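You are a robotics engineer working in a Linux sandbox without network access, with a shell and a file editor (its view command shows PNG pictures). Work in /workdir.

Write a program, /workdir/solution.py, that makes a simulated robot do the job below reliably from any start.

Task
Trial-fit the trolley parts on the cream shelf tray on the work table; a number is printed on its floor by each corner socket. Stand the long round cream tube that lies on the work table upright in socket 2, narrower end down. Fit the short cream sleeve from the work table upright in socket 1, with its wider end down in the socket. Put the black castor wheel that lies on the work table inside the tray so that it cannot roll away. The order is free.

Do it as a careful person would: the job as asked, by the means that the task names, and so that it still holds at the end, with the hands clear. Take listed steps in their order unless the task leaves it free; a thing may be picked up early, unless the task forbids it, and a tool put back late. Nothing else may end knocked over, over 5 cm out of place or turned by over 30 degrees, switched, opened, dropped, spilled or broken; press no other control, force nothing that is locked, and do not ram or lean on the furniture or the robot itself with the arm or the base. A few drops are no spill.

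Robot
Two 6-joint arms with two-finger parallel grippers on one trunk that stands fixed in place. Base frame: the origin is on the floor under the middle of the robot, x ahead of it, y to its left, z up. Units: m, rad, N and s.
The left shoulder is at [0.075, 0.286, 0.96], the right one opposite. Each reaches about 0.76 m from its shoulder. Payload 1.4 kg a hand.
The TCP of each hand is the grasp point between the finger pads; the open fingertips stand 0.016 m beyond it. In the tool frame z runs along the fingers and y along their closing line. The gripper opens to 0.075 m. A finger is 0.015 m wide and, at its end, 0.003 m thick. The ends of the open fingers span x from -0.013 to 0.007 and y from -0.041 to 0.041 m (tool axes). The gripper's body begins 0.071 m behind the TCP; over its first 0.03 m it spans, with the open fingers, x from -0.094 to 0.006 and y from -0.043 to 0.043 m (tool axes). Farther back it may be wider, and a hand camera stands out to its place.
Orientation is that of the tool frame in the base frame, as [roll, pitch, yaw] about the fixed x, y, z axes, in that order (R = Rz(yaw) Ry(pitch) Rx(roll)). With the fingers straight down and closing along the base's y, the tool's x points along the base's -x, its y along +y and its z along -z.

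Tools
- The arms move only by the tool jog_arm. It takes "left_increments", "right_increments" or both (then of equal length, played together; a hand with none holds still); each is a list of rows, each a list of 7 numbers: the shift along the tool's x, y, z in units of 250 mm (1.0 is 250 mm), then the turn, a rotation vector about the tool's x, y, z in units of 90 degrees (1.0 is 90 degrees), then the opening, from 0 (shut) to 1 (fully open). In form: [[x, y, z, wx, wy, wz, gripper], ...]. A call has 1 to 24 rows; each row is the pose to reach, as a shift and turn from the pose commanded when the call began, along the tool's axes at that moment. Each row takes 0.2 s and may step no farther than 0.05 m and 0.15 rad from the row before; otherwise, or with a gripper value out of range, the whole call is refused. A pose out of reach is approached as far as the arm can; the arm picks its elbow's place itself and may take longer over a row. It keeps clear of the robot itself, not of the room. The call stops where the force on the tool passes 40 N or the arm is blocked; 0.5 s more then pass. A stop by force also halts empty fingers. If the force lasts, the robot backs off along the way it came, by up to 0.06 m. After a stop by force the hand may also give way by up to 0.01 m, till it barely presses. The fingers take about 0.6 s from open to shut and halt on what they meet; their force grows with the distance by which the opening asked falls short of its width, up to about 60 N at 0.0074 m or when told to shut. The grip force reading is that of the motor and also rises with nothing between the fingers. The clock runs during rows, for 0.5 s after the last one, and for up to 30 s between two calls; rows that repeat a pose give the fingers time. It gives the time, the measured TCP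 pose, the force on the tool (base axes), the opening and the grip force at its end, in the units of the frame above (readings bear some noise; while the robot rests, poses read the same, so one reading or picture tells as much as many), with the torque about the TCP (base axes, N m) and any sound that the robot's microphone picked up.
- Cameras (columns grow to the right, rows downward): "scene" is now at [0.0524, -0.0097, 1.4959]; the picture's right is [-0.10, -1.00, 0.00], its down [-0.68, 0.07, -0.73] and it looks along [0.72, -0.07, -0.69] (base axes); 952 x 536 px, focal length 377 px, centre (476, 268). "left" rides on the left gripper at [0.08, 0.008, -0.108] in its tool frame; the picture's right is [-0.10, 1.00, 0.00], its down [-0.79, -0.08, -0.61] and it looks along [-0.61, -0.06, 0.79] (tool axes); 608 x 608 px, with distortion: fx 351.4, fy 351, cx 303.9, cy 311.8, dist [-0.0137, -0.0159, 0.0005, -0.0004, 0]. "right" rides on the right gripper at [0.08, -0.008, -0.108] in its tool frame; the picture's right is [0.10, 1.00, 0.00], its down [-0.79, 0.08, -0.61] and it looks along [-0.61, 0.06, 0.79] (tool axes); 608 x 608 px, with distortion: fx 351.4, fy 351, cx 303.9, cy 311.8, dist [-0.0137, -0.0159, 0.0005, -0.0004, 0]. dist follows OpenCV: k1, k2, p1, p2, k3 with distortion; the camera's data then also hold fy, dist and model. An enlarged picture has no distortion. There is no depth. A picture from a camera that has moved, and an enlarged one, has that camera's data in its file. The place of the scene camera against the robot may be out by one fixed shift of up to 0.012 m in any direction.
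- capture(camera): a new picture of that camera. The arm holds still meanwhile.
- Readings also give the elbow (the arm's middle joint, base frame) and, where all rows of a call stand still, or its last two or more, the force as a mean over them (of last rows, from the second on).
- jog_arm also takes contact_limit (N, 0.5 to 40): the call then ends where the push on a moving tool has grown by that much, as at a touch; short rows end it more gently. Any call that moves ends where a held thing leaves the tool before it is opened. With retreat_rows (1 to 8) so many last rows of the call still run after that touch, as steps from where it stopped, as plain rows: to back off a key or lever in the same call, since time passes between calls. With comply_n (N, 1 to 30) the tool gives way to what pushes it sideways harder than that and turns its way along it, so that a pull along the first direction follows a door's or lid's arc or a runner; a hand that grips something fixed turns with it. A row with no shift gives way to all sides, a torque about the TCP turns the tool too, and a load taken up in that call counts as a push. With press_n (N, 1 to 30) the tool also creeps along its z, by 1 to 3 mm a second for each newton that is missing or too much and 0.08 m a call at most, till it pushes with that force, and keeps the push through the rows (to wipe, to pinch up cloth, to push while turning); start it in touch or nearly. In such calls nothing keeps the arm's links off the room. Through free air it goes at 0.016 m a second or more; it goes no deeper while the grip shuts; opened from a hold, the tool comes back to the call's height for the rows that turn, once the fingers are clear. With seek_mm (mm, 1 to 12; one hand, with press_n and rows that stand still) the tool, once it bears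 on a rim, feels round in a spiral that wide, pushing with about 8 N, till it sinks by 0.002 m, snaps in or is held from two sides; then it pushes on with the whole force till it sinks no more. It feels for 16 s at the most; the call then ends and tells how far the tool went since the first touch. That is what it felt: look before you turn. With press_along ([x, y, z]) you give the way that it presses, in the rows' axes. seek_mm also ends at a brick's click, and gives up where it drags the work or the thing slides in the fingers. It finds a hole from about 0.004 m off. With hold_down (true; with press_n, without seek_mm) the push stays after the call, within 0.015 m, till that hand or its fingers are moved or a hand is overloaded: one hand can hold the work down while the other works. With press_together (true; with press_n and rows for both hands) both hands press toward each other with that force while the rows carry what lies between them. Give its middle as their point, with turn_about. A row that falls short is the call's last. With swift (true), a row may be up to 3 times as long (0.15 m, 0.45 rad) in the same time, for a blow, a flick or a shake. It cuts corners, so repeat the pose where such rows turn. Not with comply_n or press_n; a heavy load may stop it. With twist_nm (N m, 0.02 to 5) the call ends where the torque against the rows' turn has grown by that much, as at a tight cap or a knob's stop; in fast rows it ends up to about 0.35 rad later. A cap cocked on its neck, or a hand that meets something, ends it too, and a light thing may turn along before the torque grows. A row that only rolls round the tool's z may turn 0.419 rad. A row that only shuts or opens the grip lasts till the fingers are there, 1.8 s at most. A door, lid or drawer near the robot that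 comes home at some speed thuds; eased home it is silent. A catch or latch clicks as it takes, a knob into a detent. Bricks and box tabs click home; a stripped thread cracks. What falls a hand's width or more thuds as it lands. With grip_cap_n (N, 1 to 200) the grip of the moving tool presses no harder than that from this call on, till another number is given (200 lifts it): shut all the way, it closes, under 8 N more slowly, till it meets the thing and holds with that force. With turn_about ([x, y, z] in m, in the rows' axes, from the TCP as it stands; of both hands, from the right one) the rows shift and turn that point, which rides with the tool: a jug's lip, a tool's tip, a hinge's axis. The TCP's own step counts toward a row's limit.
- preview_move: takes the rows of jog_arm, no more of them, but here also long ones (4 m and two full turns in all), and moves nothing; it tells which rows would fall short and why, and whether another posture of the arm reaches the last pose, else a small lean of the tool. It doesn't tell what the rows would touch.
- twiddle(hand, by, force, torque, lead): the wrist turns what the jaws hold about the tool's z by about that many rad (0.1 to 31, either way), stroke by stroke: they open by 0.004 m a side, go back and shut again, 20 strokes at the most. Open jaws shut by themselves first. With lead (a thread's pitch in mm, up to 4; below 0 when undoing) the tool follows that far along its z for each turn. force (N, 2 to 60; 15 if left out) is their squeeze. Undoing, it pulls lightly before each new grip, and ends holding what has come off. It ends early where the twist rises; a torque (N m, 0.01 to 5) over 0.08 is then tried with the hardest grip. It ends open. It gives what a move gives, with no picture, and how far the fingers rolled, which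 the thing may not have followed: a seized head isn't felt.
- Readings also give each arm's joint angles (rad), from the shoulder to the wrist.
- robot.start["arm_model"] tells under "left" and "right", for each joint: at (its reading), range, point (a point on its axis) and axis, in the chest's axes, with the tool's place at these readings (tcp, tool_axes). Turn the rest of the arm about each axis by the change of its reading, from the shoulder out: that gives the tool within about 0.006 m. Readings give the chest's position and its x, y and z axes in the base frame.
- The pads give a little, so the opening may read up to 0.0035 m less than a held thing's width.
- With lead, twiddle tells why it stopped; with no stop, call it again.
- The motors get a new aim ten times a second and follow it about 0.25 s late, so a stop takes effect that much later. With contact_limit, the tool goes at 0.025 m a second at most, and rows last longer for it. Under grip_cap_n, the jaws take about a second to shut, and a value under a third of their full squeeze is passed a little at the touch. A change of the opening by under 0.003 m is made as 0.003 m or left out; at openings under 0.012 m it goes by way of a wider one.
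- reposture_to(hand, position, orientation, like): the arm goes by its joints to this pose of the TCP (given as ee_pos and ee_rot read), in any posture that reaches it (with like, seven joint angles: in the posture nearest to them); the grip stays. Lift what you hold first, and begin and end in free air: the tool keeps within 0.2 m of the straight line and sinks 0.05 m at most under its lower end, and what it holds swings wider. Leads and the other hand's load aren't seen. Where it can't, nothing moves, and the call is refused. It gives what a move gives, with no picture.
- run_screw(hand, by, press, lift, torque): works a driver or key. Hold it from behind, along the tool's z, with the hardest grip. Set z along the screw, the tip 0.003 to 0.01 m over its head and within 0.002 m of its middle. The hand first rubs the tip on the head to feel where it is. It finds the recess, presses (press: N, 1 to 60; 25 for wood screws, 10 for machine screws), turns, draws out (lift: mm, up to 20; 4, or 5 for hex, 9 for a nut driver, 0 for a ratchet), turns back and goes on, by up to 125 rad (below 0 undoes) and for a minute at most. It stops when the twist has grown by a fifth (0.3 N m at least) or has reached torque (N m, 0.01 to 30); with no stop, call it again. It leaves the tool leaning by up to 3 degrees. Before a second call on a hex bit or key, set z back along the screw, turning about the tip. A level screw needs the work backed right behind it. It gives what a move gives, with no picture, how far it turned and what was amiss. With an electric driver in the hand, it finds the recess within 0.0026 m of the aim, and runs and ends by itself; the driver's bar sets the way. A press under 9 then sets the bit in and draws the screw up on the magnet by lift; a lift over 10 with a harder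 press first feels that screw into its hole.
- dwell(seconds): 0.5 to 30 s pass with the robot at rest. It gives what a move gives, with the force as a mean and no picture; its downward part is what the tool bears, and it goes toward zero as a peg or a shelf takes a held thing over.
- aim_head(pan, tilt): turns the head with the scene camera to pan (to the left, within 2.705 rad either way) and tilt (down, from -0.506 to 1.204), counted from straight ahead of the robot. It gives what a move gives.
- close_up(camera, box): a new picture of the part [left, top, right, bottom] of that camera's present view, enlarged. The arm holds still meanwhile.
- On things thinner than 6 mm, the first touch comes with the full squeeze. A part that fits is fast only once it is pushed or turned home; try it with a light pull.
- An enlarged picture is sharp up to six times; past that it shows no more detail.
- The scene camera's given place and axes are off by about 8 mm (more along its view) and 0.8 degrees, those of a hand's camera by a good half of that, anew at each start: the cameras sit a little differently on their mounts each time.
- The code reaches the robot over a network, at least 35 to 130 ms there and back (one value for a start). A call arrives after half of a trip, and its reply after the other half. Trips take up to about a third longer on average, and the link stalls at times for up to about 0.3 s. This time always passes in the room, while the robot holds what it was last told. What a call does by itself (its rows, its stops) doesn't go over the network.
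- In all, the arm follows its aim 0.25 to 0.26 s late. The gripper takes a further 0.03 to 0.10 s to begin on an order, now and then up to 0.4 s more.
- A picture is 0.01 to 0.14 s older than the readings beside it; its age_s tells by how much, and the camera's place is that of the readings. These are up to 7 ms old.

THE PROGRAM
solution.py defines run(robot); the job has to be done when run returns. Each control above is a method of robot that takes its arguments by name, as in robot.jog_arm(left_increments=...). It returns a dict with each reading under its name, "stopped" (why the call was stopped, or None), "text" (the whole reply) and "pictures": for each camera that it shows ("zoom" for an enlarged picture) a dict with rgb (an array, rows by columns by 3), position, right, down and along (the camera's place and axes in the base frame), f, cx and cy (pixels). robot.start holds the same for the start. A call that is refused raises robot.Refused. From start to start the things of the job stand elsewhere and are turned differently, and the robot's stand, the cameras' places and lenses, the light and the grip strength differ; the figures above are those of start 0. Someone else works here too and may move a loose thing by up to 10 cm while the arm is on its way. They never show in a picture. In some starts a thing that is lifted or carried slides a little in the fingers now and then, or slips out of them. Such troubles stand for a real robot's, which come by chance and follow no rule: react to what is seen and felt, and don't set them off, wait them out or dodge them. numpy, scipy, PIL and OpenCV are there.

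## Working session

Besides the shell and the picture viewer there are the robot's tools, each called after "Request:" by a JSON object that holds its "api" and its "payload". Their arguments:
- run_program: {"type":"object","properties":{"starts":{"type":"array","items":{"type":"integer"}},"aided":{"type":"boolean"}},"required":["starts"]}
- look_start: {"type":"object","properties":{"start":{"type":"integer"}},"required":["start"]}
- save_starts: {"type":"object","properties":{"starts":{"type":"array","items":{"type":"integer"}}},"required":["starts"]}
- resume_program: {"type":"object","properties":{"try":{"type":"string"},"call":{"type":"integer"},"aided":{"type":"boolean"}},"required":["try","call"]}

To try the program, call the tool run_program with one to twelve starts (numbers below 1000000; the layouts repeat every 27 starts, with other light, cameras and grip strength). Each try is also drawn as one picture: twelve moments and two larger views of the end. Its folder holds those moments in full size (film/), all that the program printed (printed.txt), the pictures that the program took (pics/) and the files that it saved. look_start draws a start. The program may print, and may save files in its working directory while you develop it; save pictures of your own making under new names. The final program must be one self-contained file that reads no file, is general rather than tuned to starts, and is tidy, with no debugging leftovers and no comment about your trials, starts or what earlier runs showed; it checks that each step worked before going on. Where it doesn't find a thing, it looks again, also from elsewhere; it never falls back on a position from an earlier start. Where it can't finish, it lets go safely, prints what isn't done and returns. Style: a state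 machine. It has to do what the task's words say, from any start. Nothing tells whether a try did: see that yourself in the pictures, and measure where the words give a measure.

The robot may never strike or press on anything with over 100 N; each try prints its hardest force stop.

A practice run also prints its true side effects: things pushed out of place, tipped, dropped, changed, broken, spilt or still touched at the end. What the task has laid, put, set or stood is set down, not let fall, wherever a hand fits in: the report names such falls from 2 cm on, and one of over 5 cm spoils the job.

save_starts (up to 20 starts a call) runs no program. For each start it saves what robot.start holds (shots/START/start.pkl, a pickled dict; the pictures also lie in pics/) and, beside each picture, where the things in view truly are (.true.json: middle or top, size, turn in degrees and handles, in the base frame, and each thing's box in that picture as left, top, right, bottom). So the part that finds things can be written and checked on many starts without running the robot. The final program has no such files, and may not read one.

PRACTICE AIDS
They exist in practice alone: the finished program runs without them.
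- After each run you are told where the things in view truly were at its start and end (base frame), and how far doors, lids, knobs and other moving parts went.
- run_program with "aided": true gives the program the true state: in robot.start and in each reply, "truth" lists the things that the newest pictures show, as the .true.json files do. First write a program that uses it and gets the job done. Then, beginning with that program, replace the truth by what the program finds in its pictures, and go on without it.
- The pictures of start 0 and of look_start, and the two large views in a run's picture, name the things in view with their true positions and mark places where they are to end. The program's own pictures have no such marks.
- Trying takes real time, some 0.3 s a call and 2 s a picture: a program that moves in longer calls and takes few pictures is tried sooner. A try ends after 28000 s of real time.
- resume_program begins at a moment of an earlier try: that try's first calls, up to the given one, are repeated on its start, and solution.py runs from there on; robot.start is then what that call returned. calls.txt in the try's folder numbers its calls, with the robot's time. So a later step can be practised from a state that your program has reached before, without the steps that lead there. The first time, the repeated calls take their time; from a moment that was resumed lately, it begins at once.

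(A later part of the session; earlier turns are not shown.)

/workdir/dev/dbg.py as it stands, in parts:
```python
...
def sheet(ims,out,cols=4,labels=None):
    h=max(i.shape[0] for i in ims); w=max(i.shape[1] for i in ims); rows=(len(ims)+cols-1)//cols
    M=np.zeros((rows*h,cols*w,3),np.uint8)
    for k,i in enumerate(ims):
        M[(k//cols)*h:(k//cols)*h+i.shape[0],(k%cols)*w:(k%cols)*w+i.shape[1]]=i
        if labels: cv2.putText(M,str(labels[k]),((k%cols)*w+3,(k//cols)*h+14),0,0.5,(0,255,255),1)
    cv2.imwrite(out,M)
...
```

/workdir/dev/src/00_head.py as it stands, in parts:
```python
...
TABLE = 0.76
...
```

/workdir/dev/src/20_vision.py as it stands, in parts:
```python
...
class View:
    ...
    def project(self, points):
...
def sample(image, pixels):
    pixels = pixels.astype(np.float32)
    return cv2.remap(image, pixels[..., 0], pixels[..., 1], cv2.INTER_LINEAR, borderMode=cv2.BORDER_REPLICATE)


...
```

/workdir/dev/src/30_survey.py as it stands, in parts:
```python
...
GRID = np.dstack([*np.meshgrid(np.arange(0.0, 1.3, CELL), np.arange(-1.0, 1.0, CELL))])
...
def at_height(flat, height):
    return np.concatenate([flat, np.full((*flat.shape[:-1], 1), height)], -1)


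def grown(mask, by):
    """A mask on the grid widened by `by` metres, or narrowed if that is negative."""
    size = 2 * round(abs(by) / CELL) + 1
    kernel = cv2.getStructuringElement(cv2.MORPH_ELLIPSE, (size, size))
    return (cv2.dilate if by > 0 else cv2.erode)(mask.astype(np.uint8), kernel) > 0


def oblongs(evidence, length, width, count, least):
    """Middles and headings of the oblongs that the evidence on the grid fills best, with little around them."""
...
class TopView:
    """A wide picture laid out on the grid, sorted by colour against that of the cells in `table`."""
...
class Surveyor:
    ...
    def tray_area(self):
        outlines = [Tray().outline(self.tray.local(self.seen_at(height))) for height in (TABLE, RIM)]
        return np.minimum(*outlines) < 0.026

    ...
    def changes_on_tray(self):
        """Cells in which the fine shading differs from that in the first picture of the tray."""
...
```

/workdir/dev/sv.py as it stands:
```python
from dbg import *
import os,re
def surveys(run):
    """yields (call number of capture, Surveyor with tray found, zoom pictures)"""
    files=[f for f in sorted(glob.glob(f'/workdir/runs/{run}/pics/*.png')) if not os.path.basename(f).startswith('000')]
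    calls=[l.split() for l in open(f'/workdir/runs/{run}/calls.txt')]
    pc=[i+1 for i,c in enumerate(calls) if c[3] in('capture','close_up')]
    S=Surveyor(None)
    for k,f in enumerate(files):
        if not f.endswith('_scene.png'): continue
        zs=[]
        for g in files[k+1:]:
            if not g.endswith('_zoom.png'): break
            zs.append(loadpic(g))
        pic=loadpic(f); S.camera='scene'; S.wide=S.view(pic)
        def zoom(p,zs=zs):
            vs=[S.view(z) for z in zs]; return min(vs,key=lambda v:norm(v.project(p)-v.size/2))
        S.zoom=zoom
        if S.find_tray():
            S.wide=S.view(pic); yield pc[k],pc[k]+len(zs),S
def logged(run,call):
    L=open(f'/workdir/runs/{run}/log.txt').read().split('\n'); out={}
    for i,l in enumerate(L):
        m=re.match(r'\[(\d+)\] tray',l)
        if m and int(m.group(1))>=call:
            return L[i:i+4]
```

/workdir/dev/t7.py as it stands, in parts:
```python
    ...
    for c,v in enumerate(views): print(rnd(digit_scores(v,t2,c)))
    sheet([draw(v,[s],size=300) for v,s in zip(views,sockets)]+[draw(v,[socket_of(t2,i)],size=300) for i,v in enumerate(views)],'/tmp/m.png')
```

Request:
{"api": "run_program", "payload": {"starts": [108,109,110,114,120,124,126,129,131,134], "aided": true}}

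```text
start 108: the program ran to its end; ended at 165 s after 103 calls; force stops 0; side effects: none; picture: runs/027_start108/film.png
truly, at the start (base frame, m): trolley post middle [0.652, -0.371, 0.777], turned -124.0 degrees; shelf tray socket number 2 top [0.468, -0.212, 0.785], turned -90.0 degrees; castor middle [0.496, -0.385, 0.768], turned 140.0 degrees; shelf tray top [0.718, -0.047, 0.771], turned -90.0 degrees; short sleeve middle [0.629, 0.238, 0.787], turned 75.0 degrees; shelf tray socket number 1 top [0.468, 0.118, 0.785], turned -90.0 degrees; castor wheel middle [0.473, -0.402, 0.799], turned to 57.9 degrees (shut 0.0, open 360.0); castor wheel middle [0.463, -0.409, 0.778], turned to 58.6 degrees (shut 0.0, open 360.0); castor swivel middle [0.474, -0.4, 0.784], turned to -8.3 degrees (shut 0.0, open 360.0)
truly, at the end (base frame, m): trolley post middle [0.702, -0.458, 0.778], turned -165.0 degrees; shelf tray socket number 2 top [0.466, -0.211, 0.785], turned -90.0 degrees; castor middle [0.611, -0.095, 0.792], turned 130.0 degrees; shelf tray top [0.717, -0.048, 0.771], turned -90.0 degrees; short sleeve middle [0.468, 0.119, 0.811], turned 49.0 degrees; shelf tray socket number 1 top [0.468, 0.119, 0.785], turned -90.0 degrees
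truly, parts that move: castor wheel turns from 0 (shut) to 360 (open) degrees: 57.9 at the start, 57.9 to 58.6 on the way, 57.9 at the end; castor swivel turns from 0 (shut) to 360 (open) degrees: -8.3 at the start, -8.3 to -8.3 on the way, -8.3 at the end; castor wheel turns from 0 (shut) to 360 (open) degrees: 59.6 at the start, 58.1 to 59.6 on the way, 58.1 at the end; castor wheel turns from 0 (shut) to 360 (open) degrees: 58.7 at the start, 58.1 to 58.7 on the way, 58.1 at the end; castor wheel turns from 0 (shut) to 360 (open) degrees: 58.7 at the start, 58.1 to 58.7 on the way, 58.1 at the end; castor wheel turns from 0 (shut) to 360 (open) degrees: 58.7 at the start, 58.1 to 58.7 on the way, 58.1 at the end; castor wheel turns from 0 (shut) to 360 (open) degrees: 58.7 at the start, 58.1 to 58.7 on the way, 58.1 at the end; castor wheel turns from 0 (shut) to 360 (open) degrees: 58.7 at the start, 58.1 to 58.7 on the way, 58.1 at the end
Not done: long tube.

start 109: the program ran to its end; ended at 312 s after 198 calls; force stops 0; side effects: none; picture: runs/027_start109/film.png
truly, at the start (base frame, m): trolley post middle [0.552, -0.271, 0.777], turned -124.0 degrees; shelf tray socket number 2 top [0.402, -0.105, 0.785], turned -85.0 degrees; castor middle [0.396, -0.285, 0.768], turned 140.0 degrees; shelf tray top [0.635, 0.083, 0.771], turned -85.0 degrees; short sleeve middle [0.338, 0.423, 0.787], turned 175.0 degrees; shelf tray socket number 1 top [0.37, 0.223, 0.785], turned -85.0 degrees; castor wheel middle [0.373, -0.302, 0.799], turned to 57.9 degrees (shut 0.0, open 360.0); castor wheel middle [0.363, -0.309, 0.778], turned to 58.6 degrees (shut 0.0, open 360.0); castor swivel middle [0.374, -0.3, 0.784], turned to -8.3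 degrees (shut 0.0, open 360.0); shelf tray middle [0.635, 0.083, 0.783], turned -85.0 degrees
truly, at the end (base frame, m): trolley post middle [0.403, -0.103, 0.955], turned 54.0 degrees; shelf tray socket number 2 top [0.403, -0.103, 0.785], turned -85.0 degrees; castor middle [0.543, 0.027, 0.792], turned 146.0 degrees; shelf tray top [0.636, 0.084, 0.771], turned -85.0 degrees; short sleeve middle [0.372, 0.225, 0.811], turned 89.0 degrees; shelf tray socket number 1 top [0.372, 0.225, 0.785], turned -85.0 degrees
truly, parts that move: castor wheel turns from 0 (shut) to 360 (open) degrees: 57.9 at the start, 57.9 to 58.6 on the way, 57.9 at the end; castor swivel turns from 0 (shut) to 360 (open) degrees: -8.3 at the start, -8.3 to -8.3 on the way, -8.3 at the end; castor wheel turns from 0 (shut) to 360 (open) degrees: 58.7 at the start, 58 to 58.7 on the way, 58 at the end; castor wheel turns from 0 (shut) to 360 (open) degrees: 58.2 at the start, 58 to 58.2 on the way, 58 at the end; castor wheel turns from 0 (shut) to 360 (open) degrees: 58.2 at the start, 58 to 58.2 on the way, 58 at the end; castor wheel turns from 0 (shut) to 360 (open) degrees: 58.2 at the start, 58 to 58.2 on the way, 58 at the end; castor wheel turns from 0 (shut) to 360 (open) degrees: 58.2 at the start, 58 to 58.2 on the way, 58 at the end; castor wheel turns from 0 (shut) to 360 (open) degrees: 58.2 at the start, 58 to 58.2 on the way, 58 at the end
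All three parts are in place.

start 110: the program ran to its end; ended at 377 s after 216 calls; force stops 0; side effects: none; picture: runs/027_start110/film.png
truly, at the start (base frame, m): trolley post middle [0.452, -0.371, 0.777], turned -124.0 degrees; shelf tray socket number 2 top [0.82, -0.206, 0.785], turned -6.0 degrees; castor middle [0.296, -0.385, 0.768], turned 140.0 degrees; shelf tray top [0.68, 0.059, 0.771], turned -6.0 degrees; short sleeve middle [0.427, 0.275, 0.787], turned -103.0 degrees; shelf tray socket number 1 top [0.492, -0.174, 0.785], turned -6.0 degrees; castor wheel middle [0.273, -0.402, 0.799], turned to 57.9 degrees (shut 0.0, open 360.0); castor swivel middle [0.274, -0.4, 0.784], turned to -8.3 degrees (shut 0.0, open 360.0); castor wheel middle [0.263, -0.409, 0.778], turned to 58.6 degrees (shut 0.0, open 360.0)
truly, at the end (base frame, m): trolley post middle [0.816, -0.217, 0.955], turned -52.0 degrees; shelf tray socket number 2 top [0.816, -0.217, 0.785], turned -7.0 degrees; castor middle [0.647, -0.097, 0.792], turned 126.0 degrees; shelf tray top [0.681, 0.051, 0.771], turned -7.0 degrees; short sleeve middle [0.488, -0.179, 0.811], turned -172.0 degrees; shelf tray socket number 1 top [0.488, -0.179, 0.785], turned -7.0 degrees
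truly, parts that move: castor wheel turns from 0 (shut) to 360 (open) degrees: 57.9 at the start, 57.9 to 58.6 on the way, 57.9 at the end; castor swivel turns from 0 (shut) to 360 (open) degrees: -8.3 at the start, -8.3 to -8.3 on the way, -8.3 at the end; castor wheel turns from 0 (shut) to 360 (open) degrees: 58.3 at the start, 58 to 58.3 on the way, 58 at the end; castor wheel turns from 0 (shut) to 360 (open) degrees: 58.1 at the start, 58 to 58.1 on the way, 58 at the end; castor wheel turns from 0 (shut) to 360 (open) degrees: 58.1 at the start, 58 to 58.1 on the way, 58 at the end; castor wheel turns from 0 (shut) to 360 (open) degrees: 58.1 at the start, 58 to 58.1 on the way, 58 at the end; castor wheel turns from 0 (shut) to 360 (open) degrees: 58.1 at the start, 58 to 58.1 on the way, 58 at the end; castor wheel turns from 0 (shut) to 360 (open) degrees: 58.1 at the start, 58 to 58.1 on the way, 58 at the end
All three parts are in place.

start 114: the program ran to its end; ended at 463 s after 321 calls; force stops 0; side effects: none; picture: runs/027_start114/film.png
truly, at the start (base frame, m): trolley post middle [0.652, -0.321, 0.777], turned -124.0 degrees; shelf tray socket number 2 top [0.525, -0.095, 0.785], turned -87.0 degrees; castor middle [0.496, -0.335, 0.768], turned 140.0 degrees; shelf tray top [0.764, 0.085, 0.771], turned -87.0 degrees; castor wheel middle [0.473, -0.352, 0.799], turned to 57.9 degrees (shut 0.0, open 360.0); castor wheel middle [0.463, -0.359, 0.778], turned to 58.6 degrees (shut 0.0, open 360.0); castor swivel middle [0.474, -0.35, 0.784], turned to -8.3 degrees (shut 0.0, open 360.0)
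truly, at the end (base frame, m): trolley post middle [0.628, 0.007, 0.808], turned -46.0 degrees; shelf tray socket number 2 top [0.527, -0.096, 0.785], turned -87.0 degrees; castor middle [0.75, 0.116, 0.78], turned -123.0 degrees; shelf tray top [0.767, 0.083, 0.771], turned -87.0 degrees; short sleeve middle [0.508, 0.234, 0.811], turned 52.0 degrees; shelf tray socket number 1 top [0.508, 0.234, 0.785], turned -87.0 degrees
truly, parts that move: castor wheel turns from 0 (shut) to 360 (open) degrees: 57.9 at the start, 57.9 to 58.6 on the way, 57.9 at the end; castor swivel turns from 0 (shut) to 360 (open) degrees: -8.3 at the start, -8.4 to -0.5 on the way, -0.5 at the end; castor wheel turns from 0 (shut) to 360 (open) degrees: 58.7 at the start, 57.9 to 58.7 on the way, 57.9 at the end; castor wheel turns from 0 (shut) to 360 (open) degrees: 58.3 at the start, 57.9 to 58.3 on the way, 57.9 at the end; castor wheel turns from 0 (shut) to 360 (open) degrees: 58.3 at the start, 57.9 to 58.3 on the way, 57.9 at the end; castor wheel turns from 0 (shut) to 360 (open) degrees: 58.3 at the start, 57.9 to 58.3 on the way, 57.9 at the end; castor wheel turns from 0 (shut) to 360 (open) degrees: 58.3 at the start, 57.9 to 58.3 on the way, 57.9 at the end; castor wheel turns from 0 (shut) to 360 (open) degrees: 58.3 at the start, 57.9 to 58.3 on the way, 57.9 at the end
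pick: the long tube left the fingers
line_up: the long tube left the fingers
Not done: long tube.

start 120: the program ran to its end; ended at 351 s after 202 calls; force stops 0; side effects: none; picture: runs/027_start120/film.png
truly, at the start (base frame, m): trolley post middle [0.452, -0.271, 0.777], turned -124.0 degrees; shelf tray socket number 2 top [0.76, -0.104, 0.785], turned -9.0 degrees; castor middle [0.296, -0.285, 0.768], turned 140.0 degrees; shelf tray top [0.635, 0.168, 0.771], turned -9.0 degrees; short sleeve middle [0.258, 0.384, 0.787], turned -43.0 degrees; shelf tray socket number 1 top [0.434, -0.054, 0.785], turned -9.0 degrees; castor wheel middle [0.273, -0.302, 0.799], turned to 57.9 degrees (shut 0.0, open 360.0); castor wheel middle [0.263, -0.309, 0.778], turned to 58.6 degrees (shut 0.0, open 360.0); castor swivel middle [0.274, -0.3, 0.784], turned to -8.3 degrees (shut 0.0, open 360.0); shelf tray middle [0.635, 0.168, 0.783], turned -9.0 degrees
truly, at the end (base frame, m): trolley post middle [0.772, -0.113, 0.955], turned 4.0 degrees; shelf tray socket number 2 top [0.772, -0.113, 0.785], turned -9.0 degrees; castor middle [0.589, 0.004, 0.792], turned 129.0 degrees; shelf tray top [0.648, 0.16, 0.771], turned -9.0 degrees; short sleeve middle [0.446, -0.061, 0.811], turned -169.0 degrees; shelf tray socket number 1 top [0.446, -0.061, 0.785], turned -9.0 degrees
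truly, parts that move: castor wheel turns from 0 (shut) to 360 (open) degrees: 57.9 at the start, 57.9 to 58.6 on the way, 57.9 at the end; castor swivel turns from 0 (shut) to 360 (open) degrees: -8.3 at the start, -8.5 to -8.3 on the way, -8.5 at the end; castor wheel turns from 0 (shut) to 360 (open) degrees: 59.4 at the start, 58.3 to 59.4 on the way, 58.3 at the end; castor wheel turns from 0 (shut) to 360 (open) degrees: 59.4 at the start, 58.2 to 59.4 on the way, 58.2 at the end; castor wheel turns from 0 (shut) to 360 (open) degrees: 59.4 at the start, 58.2 to 59.4 on the way, 58.2 at the end; castor wheel turns from 0 (shut) to 360 (open) degrees: 59.4 at the start, 58.2 to 59.4 on the way, 58.2 at the end; castor wheel turns from 0 (shut) to 360 (open) degrees: 59.4 at the start, 58.2 to 59.4 on the way, 58.2 at the end; castor wheel turns from 0 (shut) to 360 (open) degrees: 59.4 at the start, 58.2 to 59.4 on the way, 58.2 at the end
All three parts are in place.

start 124: the program ran to its end; ended at 500 s after 290 calls; force stops 0; side effects: none; picture: runs/027_start124/film.png
truly, at the start (base frame, m): trolley post middle [0.452, -0.171, 0.777], turned -124.0 degrees; shelf tray socket number 2 top [0.811, 0.313, 0.785], turned 81.0 degrees; castor middle [0.296, -0.185, 0.768], turned 140.0 degrees; shelf tray top [0.539, 0.187, 0.771], turned 81.0 degrees; short sleeve middle [0.518, 0.468, 0.787], turned -87.0 degrees; shelf tray socket number 1 top [0.762, -0.014, 0.785], turned 81.0 degrees; shelf tray middle [0.539, 0.187, 0.783], turned 81.0 degrees; castor wheel middle [0.273, -0.202, 0.799], turned to 57.9 degrees (shut 0.0, open 360.0); castor wheel middle [0.263, -0.209, 0.778], turned to 58.6 degrees (shut 0.0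, open 360.0); castor swivel middle [0.274, -0.2, 0.784], turned to -8.3 degrees (shut 0.0, open 360.0)
truly, at the end (base frame, m): trolley post middle [0.812, 0.309, 0.955], turned -62.0 degrees; shelf tray socket number 2 top [0.812, 0.309, 0.785], turned 81.0 degrees; castor middle [0.432, 0.14, 0.792], turned 28.0 degrees; shelf tray top [0.538, 0.188, 0.771], turned 81.0 degrees; short sleeve middle [0.758, -0.016, 0.811], turned -148.0 degrees; shelf tray socket number 1 top [0.758, -0.016, 0.785], turned 81.0 degrees
truly, parts that move: castor wheel turns from 0 (shut) to 360 (open) degrees: 57.9 at the start, 57.9 to 58.6 on the way, 57.9 at the end; castor swivel turns from 0 (shut) to 360 (open) degrees: -8.3 at the start, -8.4 to -8.3 on the way, -8.3 at the end; castor wheel turns from 0 (shut) to 360 (open) degrees: 58 at the start, 58 to 58.2 on the way, 58.2 at the end; castor wheel turns from 0 (shut) to 360 (open) degrees: 57.8 at the start, 57.8 to 58.2 on the way, 58.2 at the end; castor wheel turns from 0 (shut) to 360 (open) degrees: 58.1 at the start, 58.1 to 58.2 on the way, 58.2 at the end; castor wheel turns from 0 (shut) to 360 (open) degrees: 58.3 at the start, 58.2 to 58.3 on the way, 58.2 at the end; castor wheel turns from 0 (shut) to 360 (open) degrees: 58.4 at the start, 58.2 to 58.4 on the way, 58.2 at the end; castor wheel turns from 0 (shut) to 360 (open) degrees: 58.4 at the start, 58.2 to 58.4 on the way, 58.2 at the end
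set_down: the long tube left the fingers
All three parts are in place.

start 126: the program ran to its end; ended at 558 s after 325 calls; force stops 0; side effects: none; picture: runs/027_start126/film.png
truly, at the start (base frame, m): trolley post middle [0.452, -0.371, 0.777], turned -124.0 degrees; castor middle [0.296, -0.385, 0.768], turned 140.0 degrees; shelf tray top [0.532, 0.027, 0.771], turned 82.0 degrees; short sleeve middle [0.46, 0.314, 0.787], turned -174.0 degrees; shelf tray socket number 1 top [0.758, -0.17, 0.785], turned 82.0 degrees; castor wheel middle [0.273, -0.402, 0.799], turned to 57.9 degrees (shut 0.0, open 360.0); castor swivel middle [0.274, -0.4, 0.784], turned to -8.3 degrees (shut 0.0, open 360.0); shelf tray middle [0.532, 0.027, 0.783], turned 82.0 degrees; castor wheel middle [0.263, -0.409, 0.778], turned to 58.6 degrees (shut 0.0, open 360.0)
truly, at the end (base frame, m): trolley post middle [0.8, 0.152, 0.955], turned -36.0 degrees; shelf tray socket number 2 top [0.8, 0.152, 0.785], turned 81.0 degrees; castor middle [0.425, 0.032, 0.792], turned 154.0 degrees; shelf tray top [0.528, 0.026, 0.771], turned 81.0 degrees; short sleeve middle [0.75, -0.174, 0.811], turned 95.0 degrees; shelf tray socket number 1 top [0.75, -0.174, 0.785], turned 81.0 degrees
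truly, parts that move: castor wheel turns from 0 (shut) to 360 (open) degrees: 57.9 at the start, 57.9 to 58.6 on the way, 57.9 at the end; castor swivel turns from 0 (shut) to 360 (open) degrees: -8.3 at the start, -8.3 to -8.3 on the way, -8.3 at the end; castor wheel turns from 0 (shut) to 360 (open) degrees: 59 at the start, 58 to 59 on the way, 58 at the end; castor wheel turns from 0 (shut) to 360 (open) degrees: 58.8 at the start, 58 to 58.8 on the way, 58 at the end; castor wheel turns from 0 (shut) to 360 (open) degrees: 58.8 at the start, 58 to 58.8 on the way, 58 at the end; castor wheel turns from 0 (shut) to 360 (open) degrees: 58.8 at the start, 58 to 58.8 on the way, 58 at the end; castor wheel turns from 0 (shut) to 360 (open) degrees: 58.8 at the start, 58 to 58.8 on the way, 58 at the end; castor wheel turns from 0 (shut) to 360 (open) degrees: 58.8 at the start, 58 to 58.8 on the way, 58 at the end
All three parts are in place.

start 129: the program ran to its end; ended at 378 s after 211 calls; force stops 0; side effects: none; picture: runs/027_start129/film.png
truly, at the start (base frame, m): trolley post middle [0.452, -0.471, 0.777], turned -124.0 degrees; shelf tray socket number 2 top [0.421, 0.183, 0.785], turned 180.0 degrees; castor middle [0.296, -0.485, 0.768], turned 140.0 degrees; shelf tray top [0.586, -0.067, 0.771], turned 180.0 degrees; short sleeve middle [0.305, 0.237, 0.787], turned 100.0 degrees; castor wheel middle [0.273, -0.502, 0.799], turned to 57.9 degrees (shut 0.0, open 360.0); castor swivel middle [0.274, -0.5, 0.784], turned to -8.3 degrees (shut 0.0, open 360.0); castor wheel middle [0.262, -0.509, 0.778], turned to 58.6 degrees (shut 0.0, open 360.0); shelf tray middle [0.586, -0.067, 0.783], turned 180.0 degrees
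truly, at the end (base frame, m): trolley post middle [0.422, 0.189, 0.955], turned 53.0 degrees; shelf tray socket number 2 top [0.422, 0.189, 0.785], turned -180.0 degrees; castor middle [0.585, -0.191, 0.792], turned 130.0 degrees; shelf tray top [0.589, -0.06, 0.771], turned -180.0 degrees; short sleeve middle [0.752, 0.191, 0.811], turned 154.0 degrees; shelf tray socket number 1 top [0.752, 0.191, 0.785], turned -180.0 degrees
truly, parts that move: castor wheel turns from 0 (shut) to 360 (open) degrees: 57.9 at the start, 57.9 to 58.6 on the way, 57.9 at the end; castor swivel turns from 0 (shut) to 360 (open) degrees: -8.3 at the start, -8.3 to -8 on the way, -8 at the end; castor wheel turns from 0 (shut) to 360 (open) degrees: 58.8 at the start, 57.9 to 58.8 on the way, 57.9 at the end; castor wheel turns from 0 (shut) to 360 (open) degrees: 58.4 at the start, 57.9 to 58.4 on the way, 57.9 at the end; castor wheel turns from 0 (shut) to 360 (open) degrees: 58.4 at the start, 57.9 to 58.4 on the way, 57.9 at the end; castor wheel turns from 0 (shut) to 360 (open) degrees: 58.4 at the start, 57.9 to 58.4 on the way, 57.9 at the end; castor wheel turns from 0 (shut) to 360 (open) degrees: 58.4 at the start, 57.9 to 58.4 on the way, 57.9 at the end; castor wheel turns from 0 (shut) to 360 (open) degrees: 58.4 at the start, 57.9 to 58.4 on the way, 57.9 at the end
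All three parts are in place.

start 131: the program ran to its end; ended at 360 s after 213 calls; force stops 0; side effects: none; picture: runs/027_start131/film.png
truly, at the start (base frame, m): trolley post middle [0.652, -0.321, 0.777], turned -124.0 degrees; shelf tray socket number 2 top [0.437, -0.146, 0.785], turned -78.0 degrees; castor middle [0.496, -0.335, 0.768], turned 140.0 degrees; shelf tray top [0.647, 0.067, 0.771], turned -78.0 degrees; shelf tray socket number 1 top [0.368, 0.176, 0.785], turned -78.0 degrees; castor wheel middle [0.473, -0.352, 0.799], turned to 57.9 degrees (shut 0.0, open 360.0); castor wheel middle [0.463, -0.359, 0.778], turned to 58.6 degrees (shut 0.0, open 360.0); castor swivel middle [0.474, -0.35, 0.784], turned to -8.3 degrees (shut 0.0, open 360.0); shelf tray middle [0.647, 0.067, 0.783], turned -78.0 degrees
truly, at the end (base frame, m): trolley post middle [0.44, -0.149, 0.955], turned -24.0 degrees; shelf tray socket number 2 top [0.44, -0.149, 0.785], turned -78.0 degrees; castor middle [0.565, 0.024, 0.792], turned 150.0 degrees; shelf tray top [0.649, 0.065, 0.771], turned -78.0 degrees; short sleeve middle [0.37, 0.174, 0.811], turned 19.0 degrees; shelf tray socket number 1 top [0.37, 0.174, 0.785], turned -78.0 degrees
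truly, parts that move: castor wheel turns from 0 (shut) to 360 (open) degrees: 57.9 at the start, 57.9 to 58.6 on the way, 57.9 at the end; castor swivel turns from 0 (shut) to 360 (open) degrees: -8.3 at the start, -8.4 to -8.3 on the way, -8.3 at the end; castor wheel turns from 0 (shut) to 360 (open) degrees: 58.8 at the start, 58 to 58.8 on the way, 58 at the end; castor wheel turns from 0 (shut) to 360 (open) degrees: 58.8 at the start, 58 to 58.8 on the way, 58 at the end; castor wheel turns from 0 (shut) to 360 (open) degrees: 58.8 at the start, 58 to 58.8 on the way, 58 at the end; castor wheel turns from 0 (shut) to 360 (open) degrees: 58.8 at the start, 58 to 58.8 on the way, 58 at the end; castor wheel turns from 0 (shut) to 360 (open) degrees: 58.8 at the start, 58 to 58.8 on the way, 58 at the end; castor wheel turns from 0 (shut) to 360 (open) degrees: 58.8 at the start, 58 to 58.8 on the way, 58 at the end
set_down: the long tube left the fingers
All three parts are in place.

start 134: the program ran to its end; ended at 684 s after 396 calls; force stops 0; side effects: none; picture: runs/027_start134/film.png
truly, at the start (base frame, m): trolley post middle [0.452, -0.271, 0.777], turned -124.0 degrees; shelf tray socket number 2 top [0.797, 0.207, 0.785], turned 78.0 degrees; castor middle [0.296, -0.285, 0.768], turned 140.0 degrees; shelf tray top [0.518, 0.098, 0.771], turned 78.0 degrees; short sleeve middle [0.243, 0.399, 0.787], turned 135.0 degrees; shelf tray socket number 1 top [0.728, -0.116, 0.785], turned 78.0 degrees; castor wheel middle [0.273, -0.302, 0.799], turned to 57.9 degrees (shut 0.0, open 360.0); castor wheel middle [0.263, -0.309, 0.778], turned to 58.6 degrees (shut 0.0, open 360.0); castor swivel middle [0.274, -0.3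, 0.784], turned to -8.3 degrees (shut 0.0, open 360.0); shelf tray middle [0.518, 0.098, 0.783], turned 78.0 degrees
truly, at the end (base frame, m): trolley post middle [0.783, 0.226, 0.955], turned -10.0 degrees; shelf tray socket number 2 top [0.783, 0.226, 0.785], turned 80.0 degrees; castor middle [0.393, 0.094, 0.792], turned 149.0 degrees; shelf tray top [0.509, 0.105, 0.771], turned 80.0 degrees; short sleeve middle [0.728, -0.099, 0.811], turned -62.0 degrees; shelf tray socket number 1 top [0.728, -0.099, 0.785], turned 80.0 degrees
truly, parts that move: castor wheel turns from 0 (shut) to 360 (open) degrees: 57.9 at the start, 57.9 to 58.9 on the way, 58.1 at the end; castor swivel turns from 0 (shut) to 360 (open) degrees: -8.3 at the start, -8.6 to -8.3 on the way, -8.6 at the end; castor wheel turns from 0 (shut) to 360 (open) degrees: 58.9 at the start, 58.1 to 58.9 on the way, 58.1 at the end; castor wheel turns from 0 (shut) to 360 (open) degrees: 58.9 at the start, 58.1 to 58.9 on the way, 58.1 at the end; castor wheel turns from 0 (shut) to 360 (open) degrees: 58.9 at the start, 58.1 to 58.9 on the way, 58.1 at the end; castor wheel turns from 0 (shut) to 360 (open) degrees: 58.9 at the start, 58.1 to 58.9 on the way, 58.1 at the end; castor wheel turns from 0 (shut) to 360 (open) degrees: 58.9 at the start, 58.1 to 58.9 on the way, 58.1 at the end; castor wheel turns from 0 (shut) to 360 (open) degrees: 58.9 at the start, 58.1 to 58.9 on the way, 58.1 at the end
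line_up: the socket isn't where it was seen
recover: the right hand fell short of its way
slide_tray: the left hand fell short of its way
pick: the long tube left the fingers
All three parts are in place.
```

```bash
cd /workdir && tail -12 runs/027_start108/log.txt | cut -c1-200; echo; grep -nE 'TROUBLE|move|TEXT|trolley post|castor wheel \[|held' runs/027_start114/log.txt | tail -32 | cut -c1-190
```

```text
[92].    jog 24 [-47.5, 309.2, 36.0] miss [-1.1, -1.6, -3.1] [-0.1, 0.0, -2.1]
[93].    jog 24 [-248.5, 115.5, 58.5] miss [-0.8, 0.6, -1.6] [-0.4, -0.7, -3.1]
[94].    jog 13 [-114.3, -41.5, 36.2] miss [1.1, 3.0, -1.5] [0.0, -0.4, -1.7]
[100].    sockets [0.71, 0.87, 0.84, 0.89]
[101].    cand castor wheel [(0.7, np.True_), (0.7, np.True_)]
[103].    cand long tube [(0.81, np.True_), (0.81, np.True_)]
[103] tray [721.9, -61.9, 805.0] -90.7 0.81 {1: 0, 2: 1, 3: 2, 4: 3} from home [-1.0, -0.6, 0.0] -0.2 true [0.717, -0.048, 0.771]
[103]    castor wheel [579.9, -121.1, 792.1] q 0.7 lean 3.3 head -148.2 err [6.9, -13.1, 0.1] None DONE 
[103]    short sleeve [473.3, 106.0, 811.8] q 0.7 lean 0.8 head 12.2 err [5.3, -13.0, 0.8] 0 DONE [-1.1, -0.2, -20.2]
[103]    trolley post [703.6, -472.4, 777.6] q 0.81 lean 90.2 head -75.7 err [1.6, -14.4, -0.4] 90  [191.7, -83.8, -26.8]
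[103] == CHOOSE
[103] == FINISH

248:[183]   held (0.85, [51.1, 0.2, 44.1], [-0.3, 0.6, 0.7]) 0.0304
257:[189]   held (0.89, [52.0, 0.1, 42.9], [0.1, 3.3, -0.2]) 0.0292
261:[190] TEXT stopped in row 13 (right hand): the held thing left the tool; the commanded pose is now the measured one
263:[190] TROUBLE the long tube left the fingers
271:[201].    cand castor wheel [(0.2, np.True_), (0.03, np.True_)]
272:[202].    cand castor wheel [(0.61, np.True_), (0.61, np.True_)]
273:[203].    cand castor wheel [(0.3, np.True_), (0.29, np.True_)]
274:[204].    cand castor wheel [(0.3, np.True_), (0.28, np.True_)]
275:[205].    cand castor wheel [(0.44, np.True_), (0.38, np.True_)]
276:[206].    cand castor wheel [(0.54, np.True_), (0.46, np.True_)]
283:[221].    cand castor wheel [(0.19, np.True_), (0.05, np.True_)]
284:[222].    cand castor wheel [(0.61, np.True_), (0.61, np.True_)]
285:[223].    cand castor wheel [(0.28, np.True_), (0.26, np.True_)]
286:[224].    cand castor wheel [(0.44, np.True_), (0.25, np.True_)]
287:[225].    cand castor wheel [(0.36, np.True_), (0.31, np.True_)]
288:[226].    cand castor wheel [(0.33, np.True_), (0.31, np.True_)]
295:[238].    cand castor wheel [(0.2, np.True_), (0.2, np.True_)]
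296:[239].    cand castor wheel [(0.61, np.True_), (0.61, np.True_)]
297:[240].    cand castor wheel [(0.45, np.True_), (0.29, np.True_)]
298:[241].    cand castor wheel [(0.38, np.True_), (0.33, np.True_)]
299:[242].    cand castor wheel [(0.35, np.True_), (0.33, np.True_)]
300:[243].    cand castor wheel [(0.47, np.True_), (0.3, np.True_)]
307:[257].    cand castor wheel [(0.2, np.True_), (0.2, np.True_)]
308:[258].    cand castor wheel [(0.61, np.True_), (0.61, np.True_)]
309:[259].    cand castor wheel [(0.41, np.True_), (0.25, np.True_)]
310:[260].    cand castor wheel [(0.25, np.True_), (0.25, np.True_)]
311:[261].    cand castor wheel [(0.28, np.True_), (0.25, np.True_)]
312:[262].    cand castor wheel [(0.32, np.True_), (0.28, np.True_)]
319:[268]    castor wheel [767.0, 148.1, 794.8] q 0.61 lean 88.3 head 152.2 err [1.0, -1.9, -2.2] None DONE 
321:[268]    trolley post NOT FOUND {'name': 'trolley post', 'centre': [0.628, 0.007, 0.808], 'size': [0.035, 0.035, 0.34], 'yaw': -46.0, 'tilt': 83, 'foot_top_z': [0.766, 0.85]}
351:[321]    castor wheel [767.0, 148.1, 794.8] q 0.61 lean 88.3 head 152.2 err [1.0, -1.9, -2.2] None DONE 
353:[321]    trolley post NOT FOUND {'name': 'trolley post', 'centre': [0.628, 0.007, 0.808], 'size': [0.035, 0.035, 0.34], 'yaw': -46.0, 'tilt': 83, 'foot_top_z': [0.766, 0.85]}
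```

View /workdir/runs/027_start114/film.png

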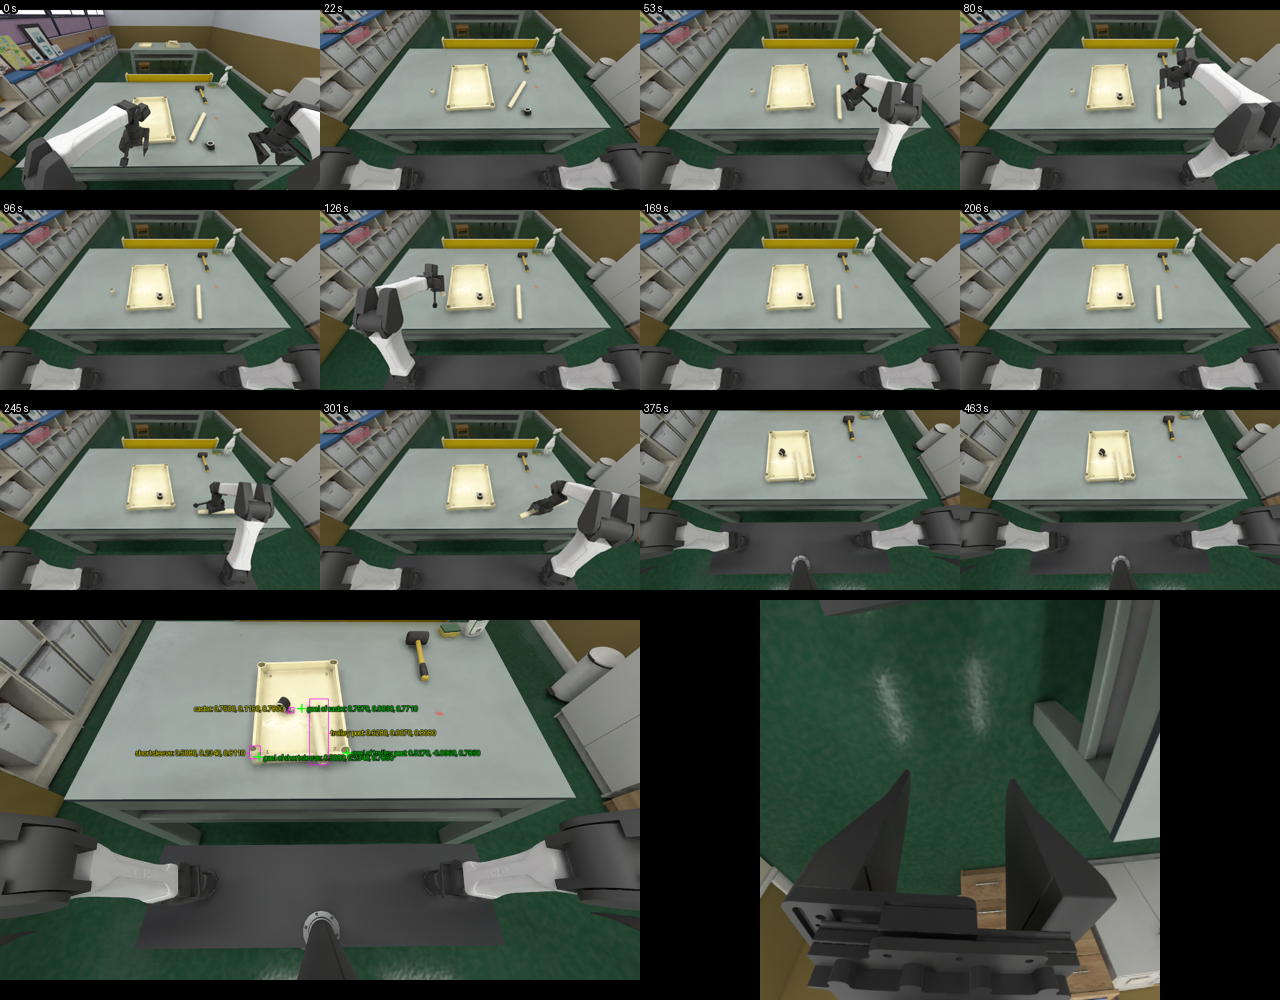

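```bash
cd /workdir && sed -n '225,263p' runs/027_start114/log.txt | cut -c1-170; for r in 027_start114 027_start124 027_start131 027_start134; do echo $r; grep -B5 'TROUBLE.*left the fingers' runs/$r/log.txt | cut -c1-150; done | head -60
```

```text
[169]    castor wheel [620.3, -5.1, 793.9] q 0.7 lean 3.1 head -135.3 err [5.3, -2.1, 1.9] None DONE 
[169]    short sleeve [509.7, 229.7, 811.8] q 0.72 lean 0.6 head 31.1 err [1.7, -4.3, 0.8] 0 DONE [-0.9, -0.4, -20.2]
[169]    trolley post [474.2, -455.0, 776.5] q 0.81 lean 90.1 head -89.7 err [7.2, -5.0, -1.5] 90  [-57.6, -185.6, -28.3]
[169] == CHOOSE
[169] move long tube PICK right [0.06 0.   1.15 0.   1.  ] [530.9, -99.4, 785.0] [-69.1, -69.5, 69.0] True
[169] == PICK
[170].    jog 24 [198.4, -50.3, -47.8] miss [-2.5, 3.6, 1.8] [-1.7, 0.8, -0.7]
[171].    jog 24 [206.3, 107.7, -75.9] miss [-0.4, 0.9, 7.2] [-3.3, 2.2, 0.7]
[172].    jog 12 [62.1, 98.2, -43.8] miss [-0.3, 0.0, 6.8] [-5.2, 1.5, -0.7]
[173]   sight Round (0.93, [7.2, -7.8, -2.1], [0.1, 1.8, -0.1])
[173]   off 0.08 [1.0, -7.2, 6.1] [2.4, 0.5, 0.5]
[174].    jog 6 [-7.3, 21.5, -46.4] miss [3.8, -0.9, 3.4] [-0.1, -0.5, 1.2]
[175]   sight Round (0.94, [-0.6, -1.7, 0.6], [0.0, 0.1, -0.0])
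[175]   off 0.035 [-1.2, -5.5, 4.2] [0.0, 0.6, -0.1]
[176].    jog 2 [-5.4, 0.6, -4.3] miss [-0.6, 2.0, -2.5] [-0.9, -1.2, 0.0]
[177]   sight Round (0.95, [-0.0, -0.1, -0.2], [-0.0, -0.1, 0.1])
[177]   off 0.035 [-0.8, 0.3, -3.4] [-0.3, -0.3, -0.1]
[178].    jog 4 [0.3, 12.2, -29.2] miss [0.4, -1.9, 3.0] [-0.5, -0.7, 1.7]
[179].    jog 2 [-0.4, 1.9, -3.0] miss [0.7, -0.7, -0.4] [-0.1, 0.1, 2.0]
[180]   sight Round (0.93, [0.1, -1.2, 0.2], [0.1, -0.1, -0.1])
[180]   off 0.0 [0.8, -1.7, 0.1] [-0.1, -0.0, 0.4]
[181].    jog 1 [0.0, 0.0, 0.0] miss [-1.3, 0.5, -1.8] [-1.9, -0.1, 1.0]
[182].    jog 8 [0.0, 0.0, 80.0] miss [-4.7, 3.0, -13.4] [-0.5, -0.4, -2.5]
[183]   held (0.85, [51.1, 0.2, 44.1], [-0.3, 0.6, 0.7]) 0.0304
[183] == CARRY_TO_SOCKET
[183]   hold [82.9, 31.8] [-17.5, -9.8, 44.5]
[183]   spots [(104, 99), (125, 86), (123, 74), (63, 101), (114, 88), (129, 76)]
[184].    jog 24 [-73.1, 34.4, 52.6] miss [3.0, -0.9, 6.1] [5.2, -2.9, -1.2]
[185].    jog 24 [69.4, 89.4, -17.5] miss [0.0, -1.1, 3.2] [1.7, -1.3, -0.9]
[186].    jog 18 [14.8, 85.5, 47.3] miss [0.5, -0.4, 0.4] [4.1, -0.1, -1.6]
[187].    jog 3 [-0.5, 0.4, -18.4] miss [0.9, -0.5, 8.3] [-0.1, -0.3, 1.9]
[188].    jog 2 [-0.9, 0.5, -8.3] miss [0.0, -0.8, -1.8] [-4.3, -1.9, 1.4]
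[189]   held (0.89, [52.0, 0.1, 42.9], [0.1, 3.3, -0.2]) 0.0292
[189]   sight Tray (0.87, [-12.1, 8.3, -5.0], [0.3, -1.3, -0.7])
[189]   miss rtz [-49.9, -14.8, 28.1] [-1.9, 4.1, 0.0] skew [-0.2, 3.1, 1.8] [-4.3, -1.9, 1.4]
[189] == LINE_UP
[190] TEXT stopped in row 13 (right hand): the held thing left the tool; the commanded pose is now the measured one
[190].    jog 15 [36.6, 32.6, -10.4] miss [3.6, 0.8, 15.9] [1.1, 0.1, 0.3]
[190] TROUBLE the long tube left the fingers
027_start114
[117]   sight Round (0.76, [-3.6, -0.5, 2.0], [0.0, 0.1, 0.0])
[117]   off 0.0 [0.6, -1.8, 0.1] [0.1, 0.3, -0.5]
[118].    jog 1 [0.0, 0.0, 0.0] miss [0.3, 0.0, 0.2] [-1.7, 0.0, 1.7]
[119] TEXT stopped in row 7 (right hand): the held thing left the tool; the commanded pose is now the measured one
[119].    jog 8 [0.0, 0.0, 80.0] miss [-2.5, -0.1, -17.9] [0.5, 0.1, 0.5]
[119] TROUBLE the long tube left the fingers
--
[189]   sight Tray (0.87, [-12.1, 8.3, -5.0], [0.3, -1.3, -0.7])
[189]   miss rtz [-49.9, -14.8, 28.1] [-1.9, 4.1, 0.0] skew [-0.2, 3.1, 1.8] [-4.3, -1.9, 1.4]
[189] == LINE_UP
[190] TEXT stopped in row 13 (right hand): the held thing left the tool; the commanded pose is now the measured one
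[190].    jog 15 [36.6, 32.6, -10.4] miss [3.6, 0.8, 15.9] [1.1, 0.1, 0.3]
[190] TROUBLE the long tube left the fingers
027_start124
[202].    jog 24 [57.5, 377.8, -39.9] miss [3.9, -6.0, 7.8] [0.8, -0.8, 0.8]
[203].    jog 14 [-103.6, 183.2, -17.1] miss [4.7, -5.9, -0.2] [-1.3, -0.8, 0.1]
[204]   held (0.74, [127.4, 1.3, -80.0], [0.0, 5.5, 0.1]) 0.0336
[205] TEXT stopped in row 4 (left hand): the held thing left the tool; the commanded pose is now the measured one
[205].    jog 13 [-5.8, 7.5, -61.2] miss [-2.6, 2.8, 42.4] [0.2, 0.2, -0.1]
[205] TROUBLE the long tube left the fingers
027_start131
[115].    jog 8 [0.0, 0.0, 80.0] miss [-5.9, -1.3, -20.0] [0.2, -0.5, -2.6]
[116]   held (0.75, [130.3, -0.3, -72.5], [-0.1, 0.0, -0.1]) 0.0339
[116] == SET_DOWN
[117] TEXT stopped in row 21 (right hand): the held thing left the tool; the commanded pose is now the measured one
[117].    jog 24 [-119.2, -86.6, 19.7] miss [23.8, 14.5, 1.8] [0.3, -0.5, 1.3]
[117] TROUBLE the long tube left the fingers
027_start134
[228]   sight Round (0.79, [-2.1, 0.5, 1.4], [0.0, 0.2, 0.0])
[228]   off 0.0 [0.3, 1.3, 1.6] [0.7, 0.1, -0.1]
[229].    jog 1 [0.0, 0.0, 0.0] miss [0.3, -0.2, 0.1] [-2.7, 6.0, 1.5]
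[230] TEXT stopped in row 8 (left hand): the held thing left the tool; the commanded pose is now the measured one
[230].    jog 8 [0.0, 0.0, 80.0] miss [-0.9, 1.5, -18.5] [0.0, -0.2, -2.3]
[230] TROUBLE the long tube left the fingers
```

```bash
cd /workdir && sed -n '270,282p' runs/027_start114/log.txt | cut -c1-150; cd dev; cat > t13.py <<'EOF'
from sv import *
run='027_start114'
for c,c2,S in surveys(run):
    top,area=TopView(S.wide),S.tray_area(); ch=S.changes_on_tray()
    if c>190:
        cream=(top.cream&~area)|(ch&area&~grown(top.dark,.012))
        print(c,oblongs(cream,.34,.036,5,.2))
        im=sample(S.wide.rgb,S.wide.project(at_height(GRID,TABLE+.02))).astype(np.uint8)[...,::-1]
        m=im.copy(); m[cream]=(0,0,255)
        sl=np.s_[160:370,90:270]
        zs=[S.zoom(np.array(p)).rgb[...,::-1].astype(np.uint8) for p in ([.5,.0,.8],[.75,.0,.8])]
        sheet([cv2.resize(np.hstack([im[sl],m[sl]]),(952,536))]+zs,'/tmp/m.png',cols=2)
        break
EOF
python t13.py
```

```text
[200].    sockets [0.73, 0.88, 0.89, 0.87]
[201].    cand castor wheel [(0.2, np.True_), (0.03, np.True_)]
[202].    cand castor wheel [(0.61, np.True_), (0.61, np.True_)]
[203].    cand castor wheel [(0.3, np.True_), (0.29, np.True_)]
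[204].    cand castor wheel [(0.3, np.True_), (0.28, np.True_)]
[205].    cand castor wheel [(0.44, np.True_), (0.38, np.True_)]
[206].    cand castor wheel [(0.54, np.True_), (0.46, np.True_)]
[208].    cand long tube [(0.5, np.False_), (0.42, np.False_)]
[209].    cand long tube [(0.23, np.True_), (0.22, np.False_)]
[211].    cand long tube [(0.36, np.False_), (0.35, np.False_)]
[213].    cand long tube [(0.25, np.False_), (0.25, np.False_)]
[214].    cand long tube [(0.42, np.False_), (0.41, np.False_)]
[220].    sockets [0.76, 0.86, 0.84, 0.85]
196 [(array([0.576, 0.992]), np.float64(0.0)), (array([0.732, 0.052]), np.float64(0.49514232040273914)), (array([0.72 , 0.992]), np.float64(0.034147746234671664)), (array([0.652, 0.016]), np.float64(0.39269908169872414)), (array([0.668, 0.992]), np.float64(0.034147746234671664))]
```

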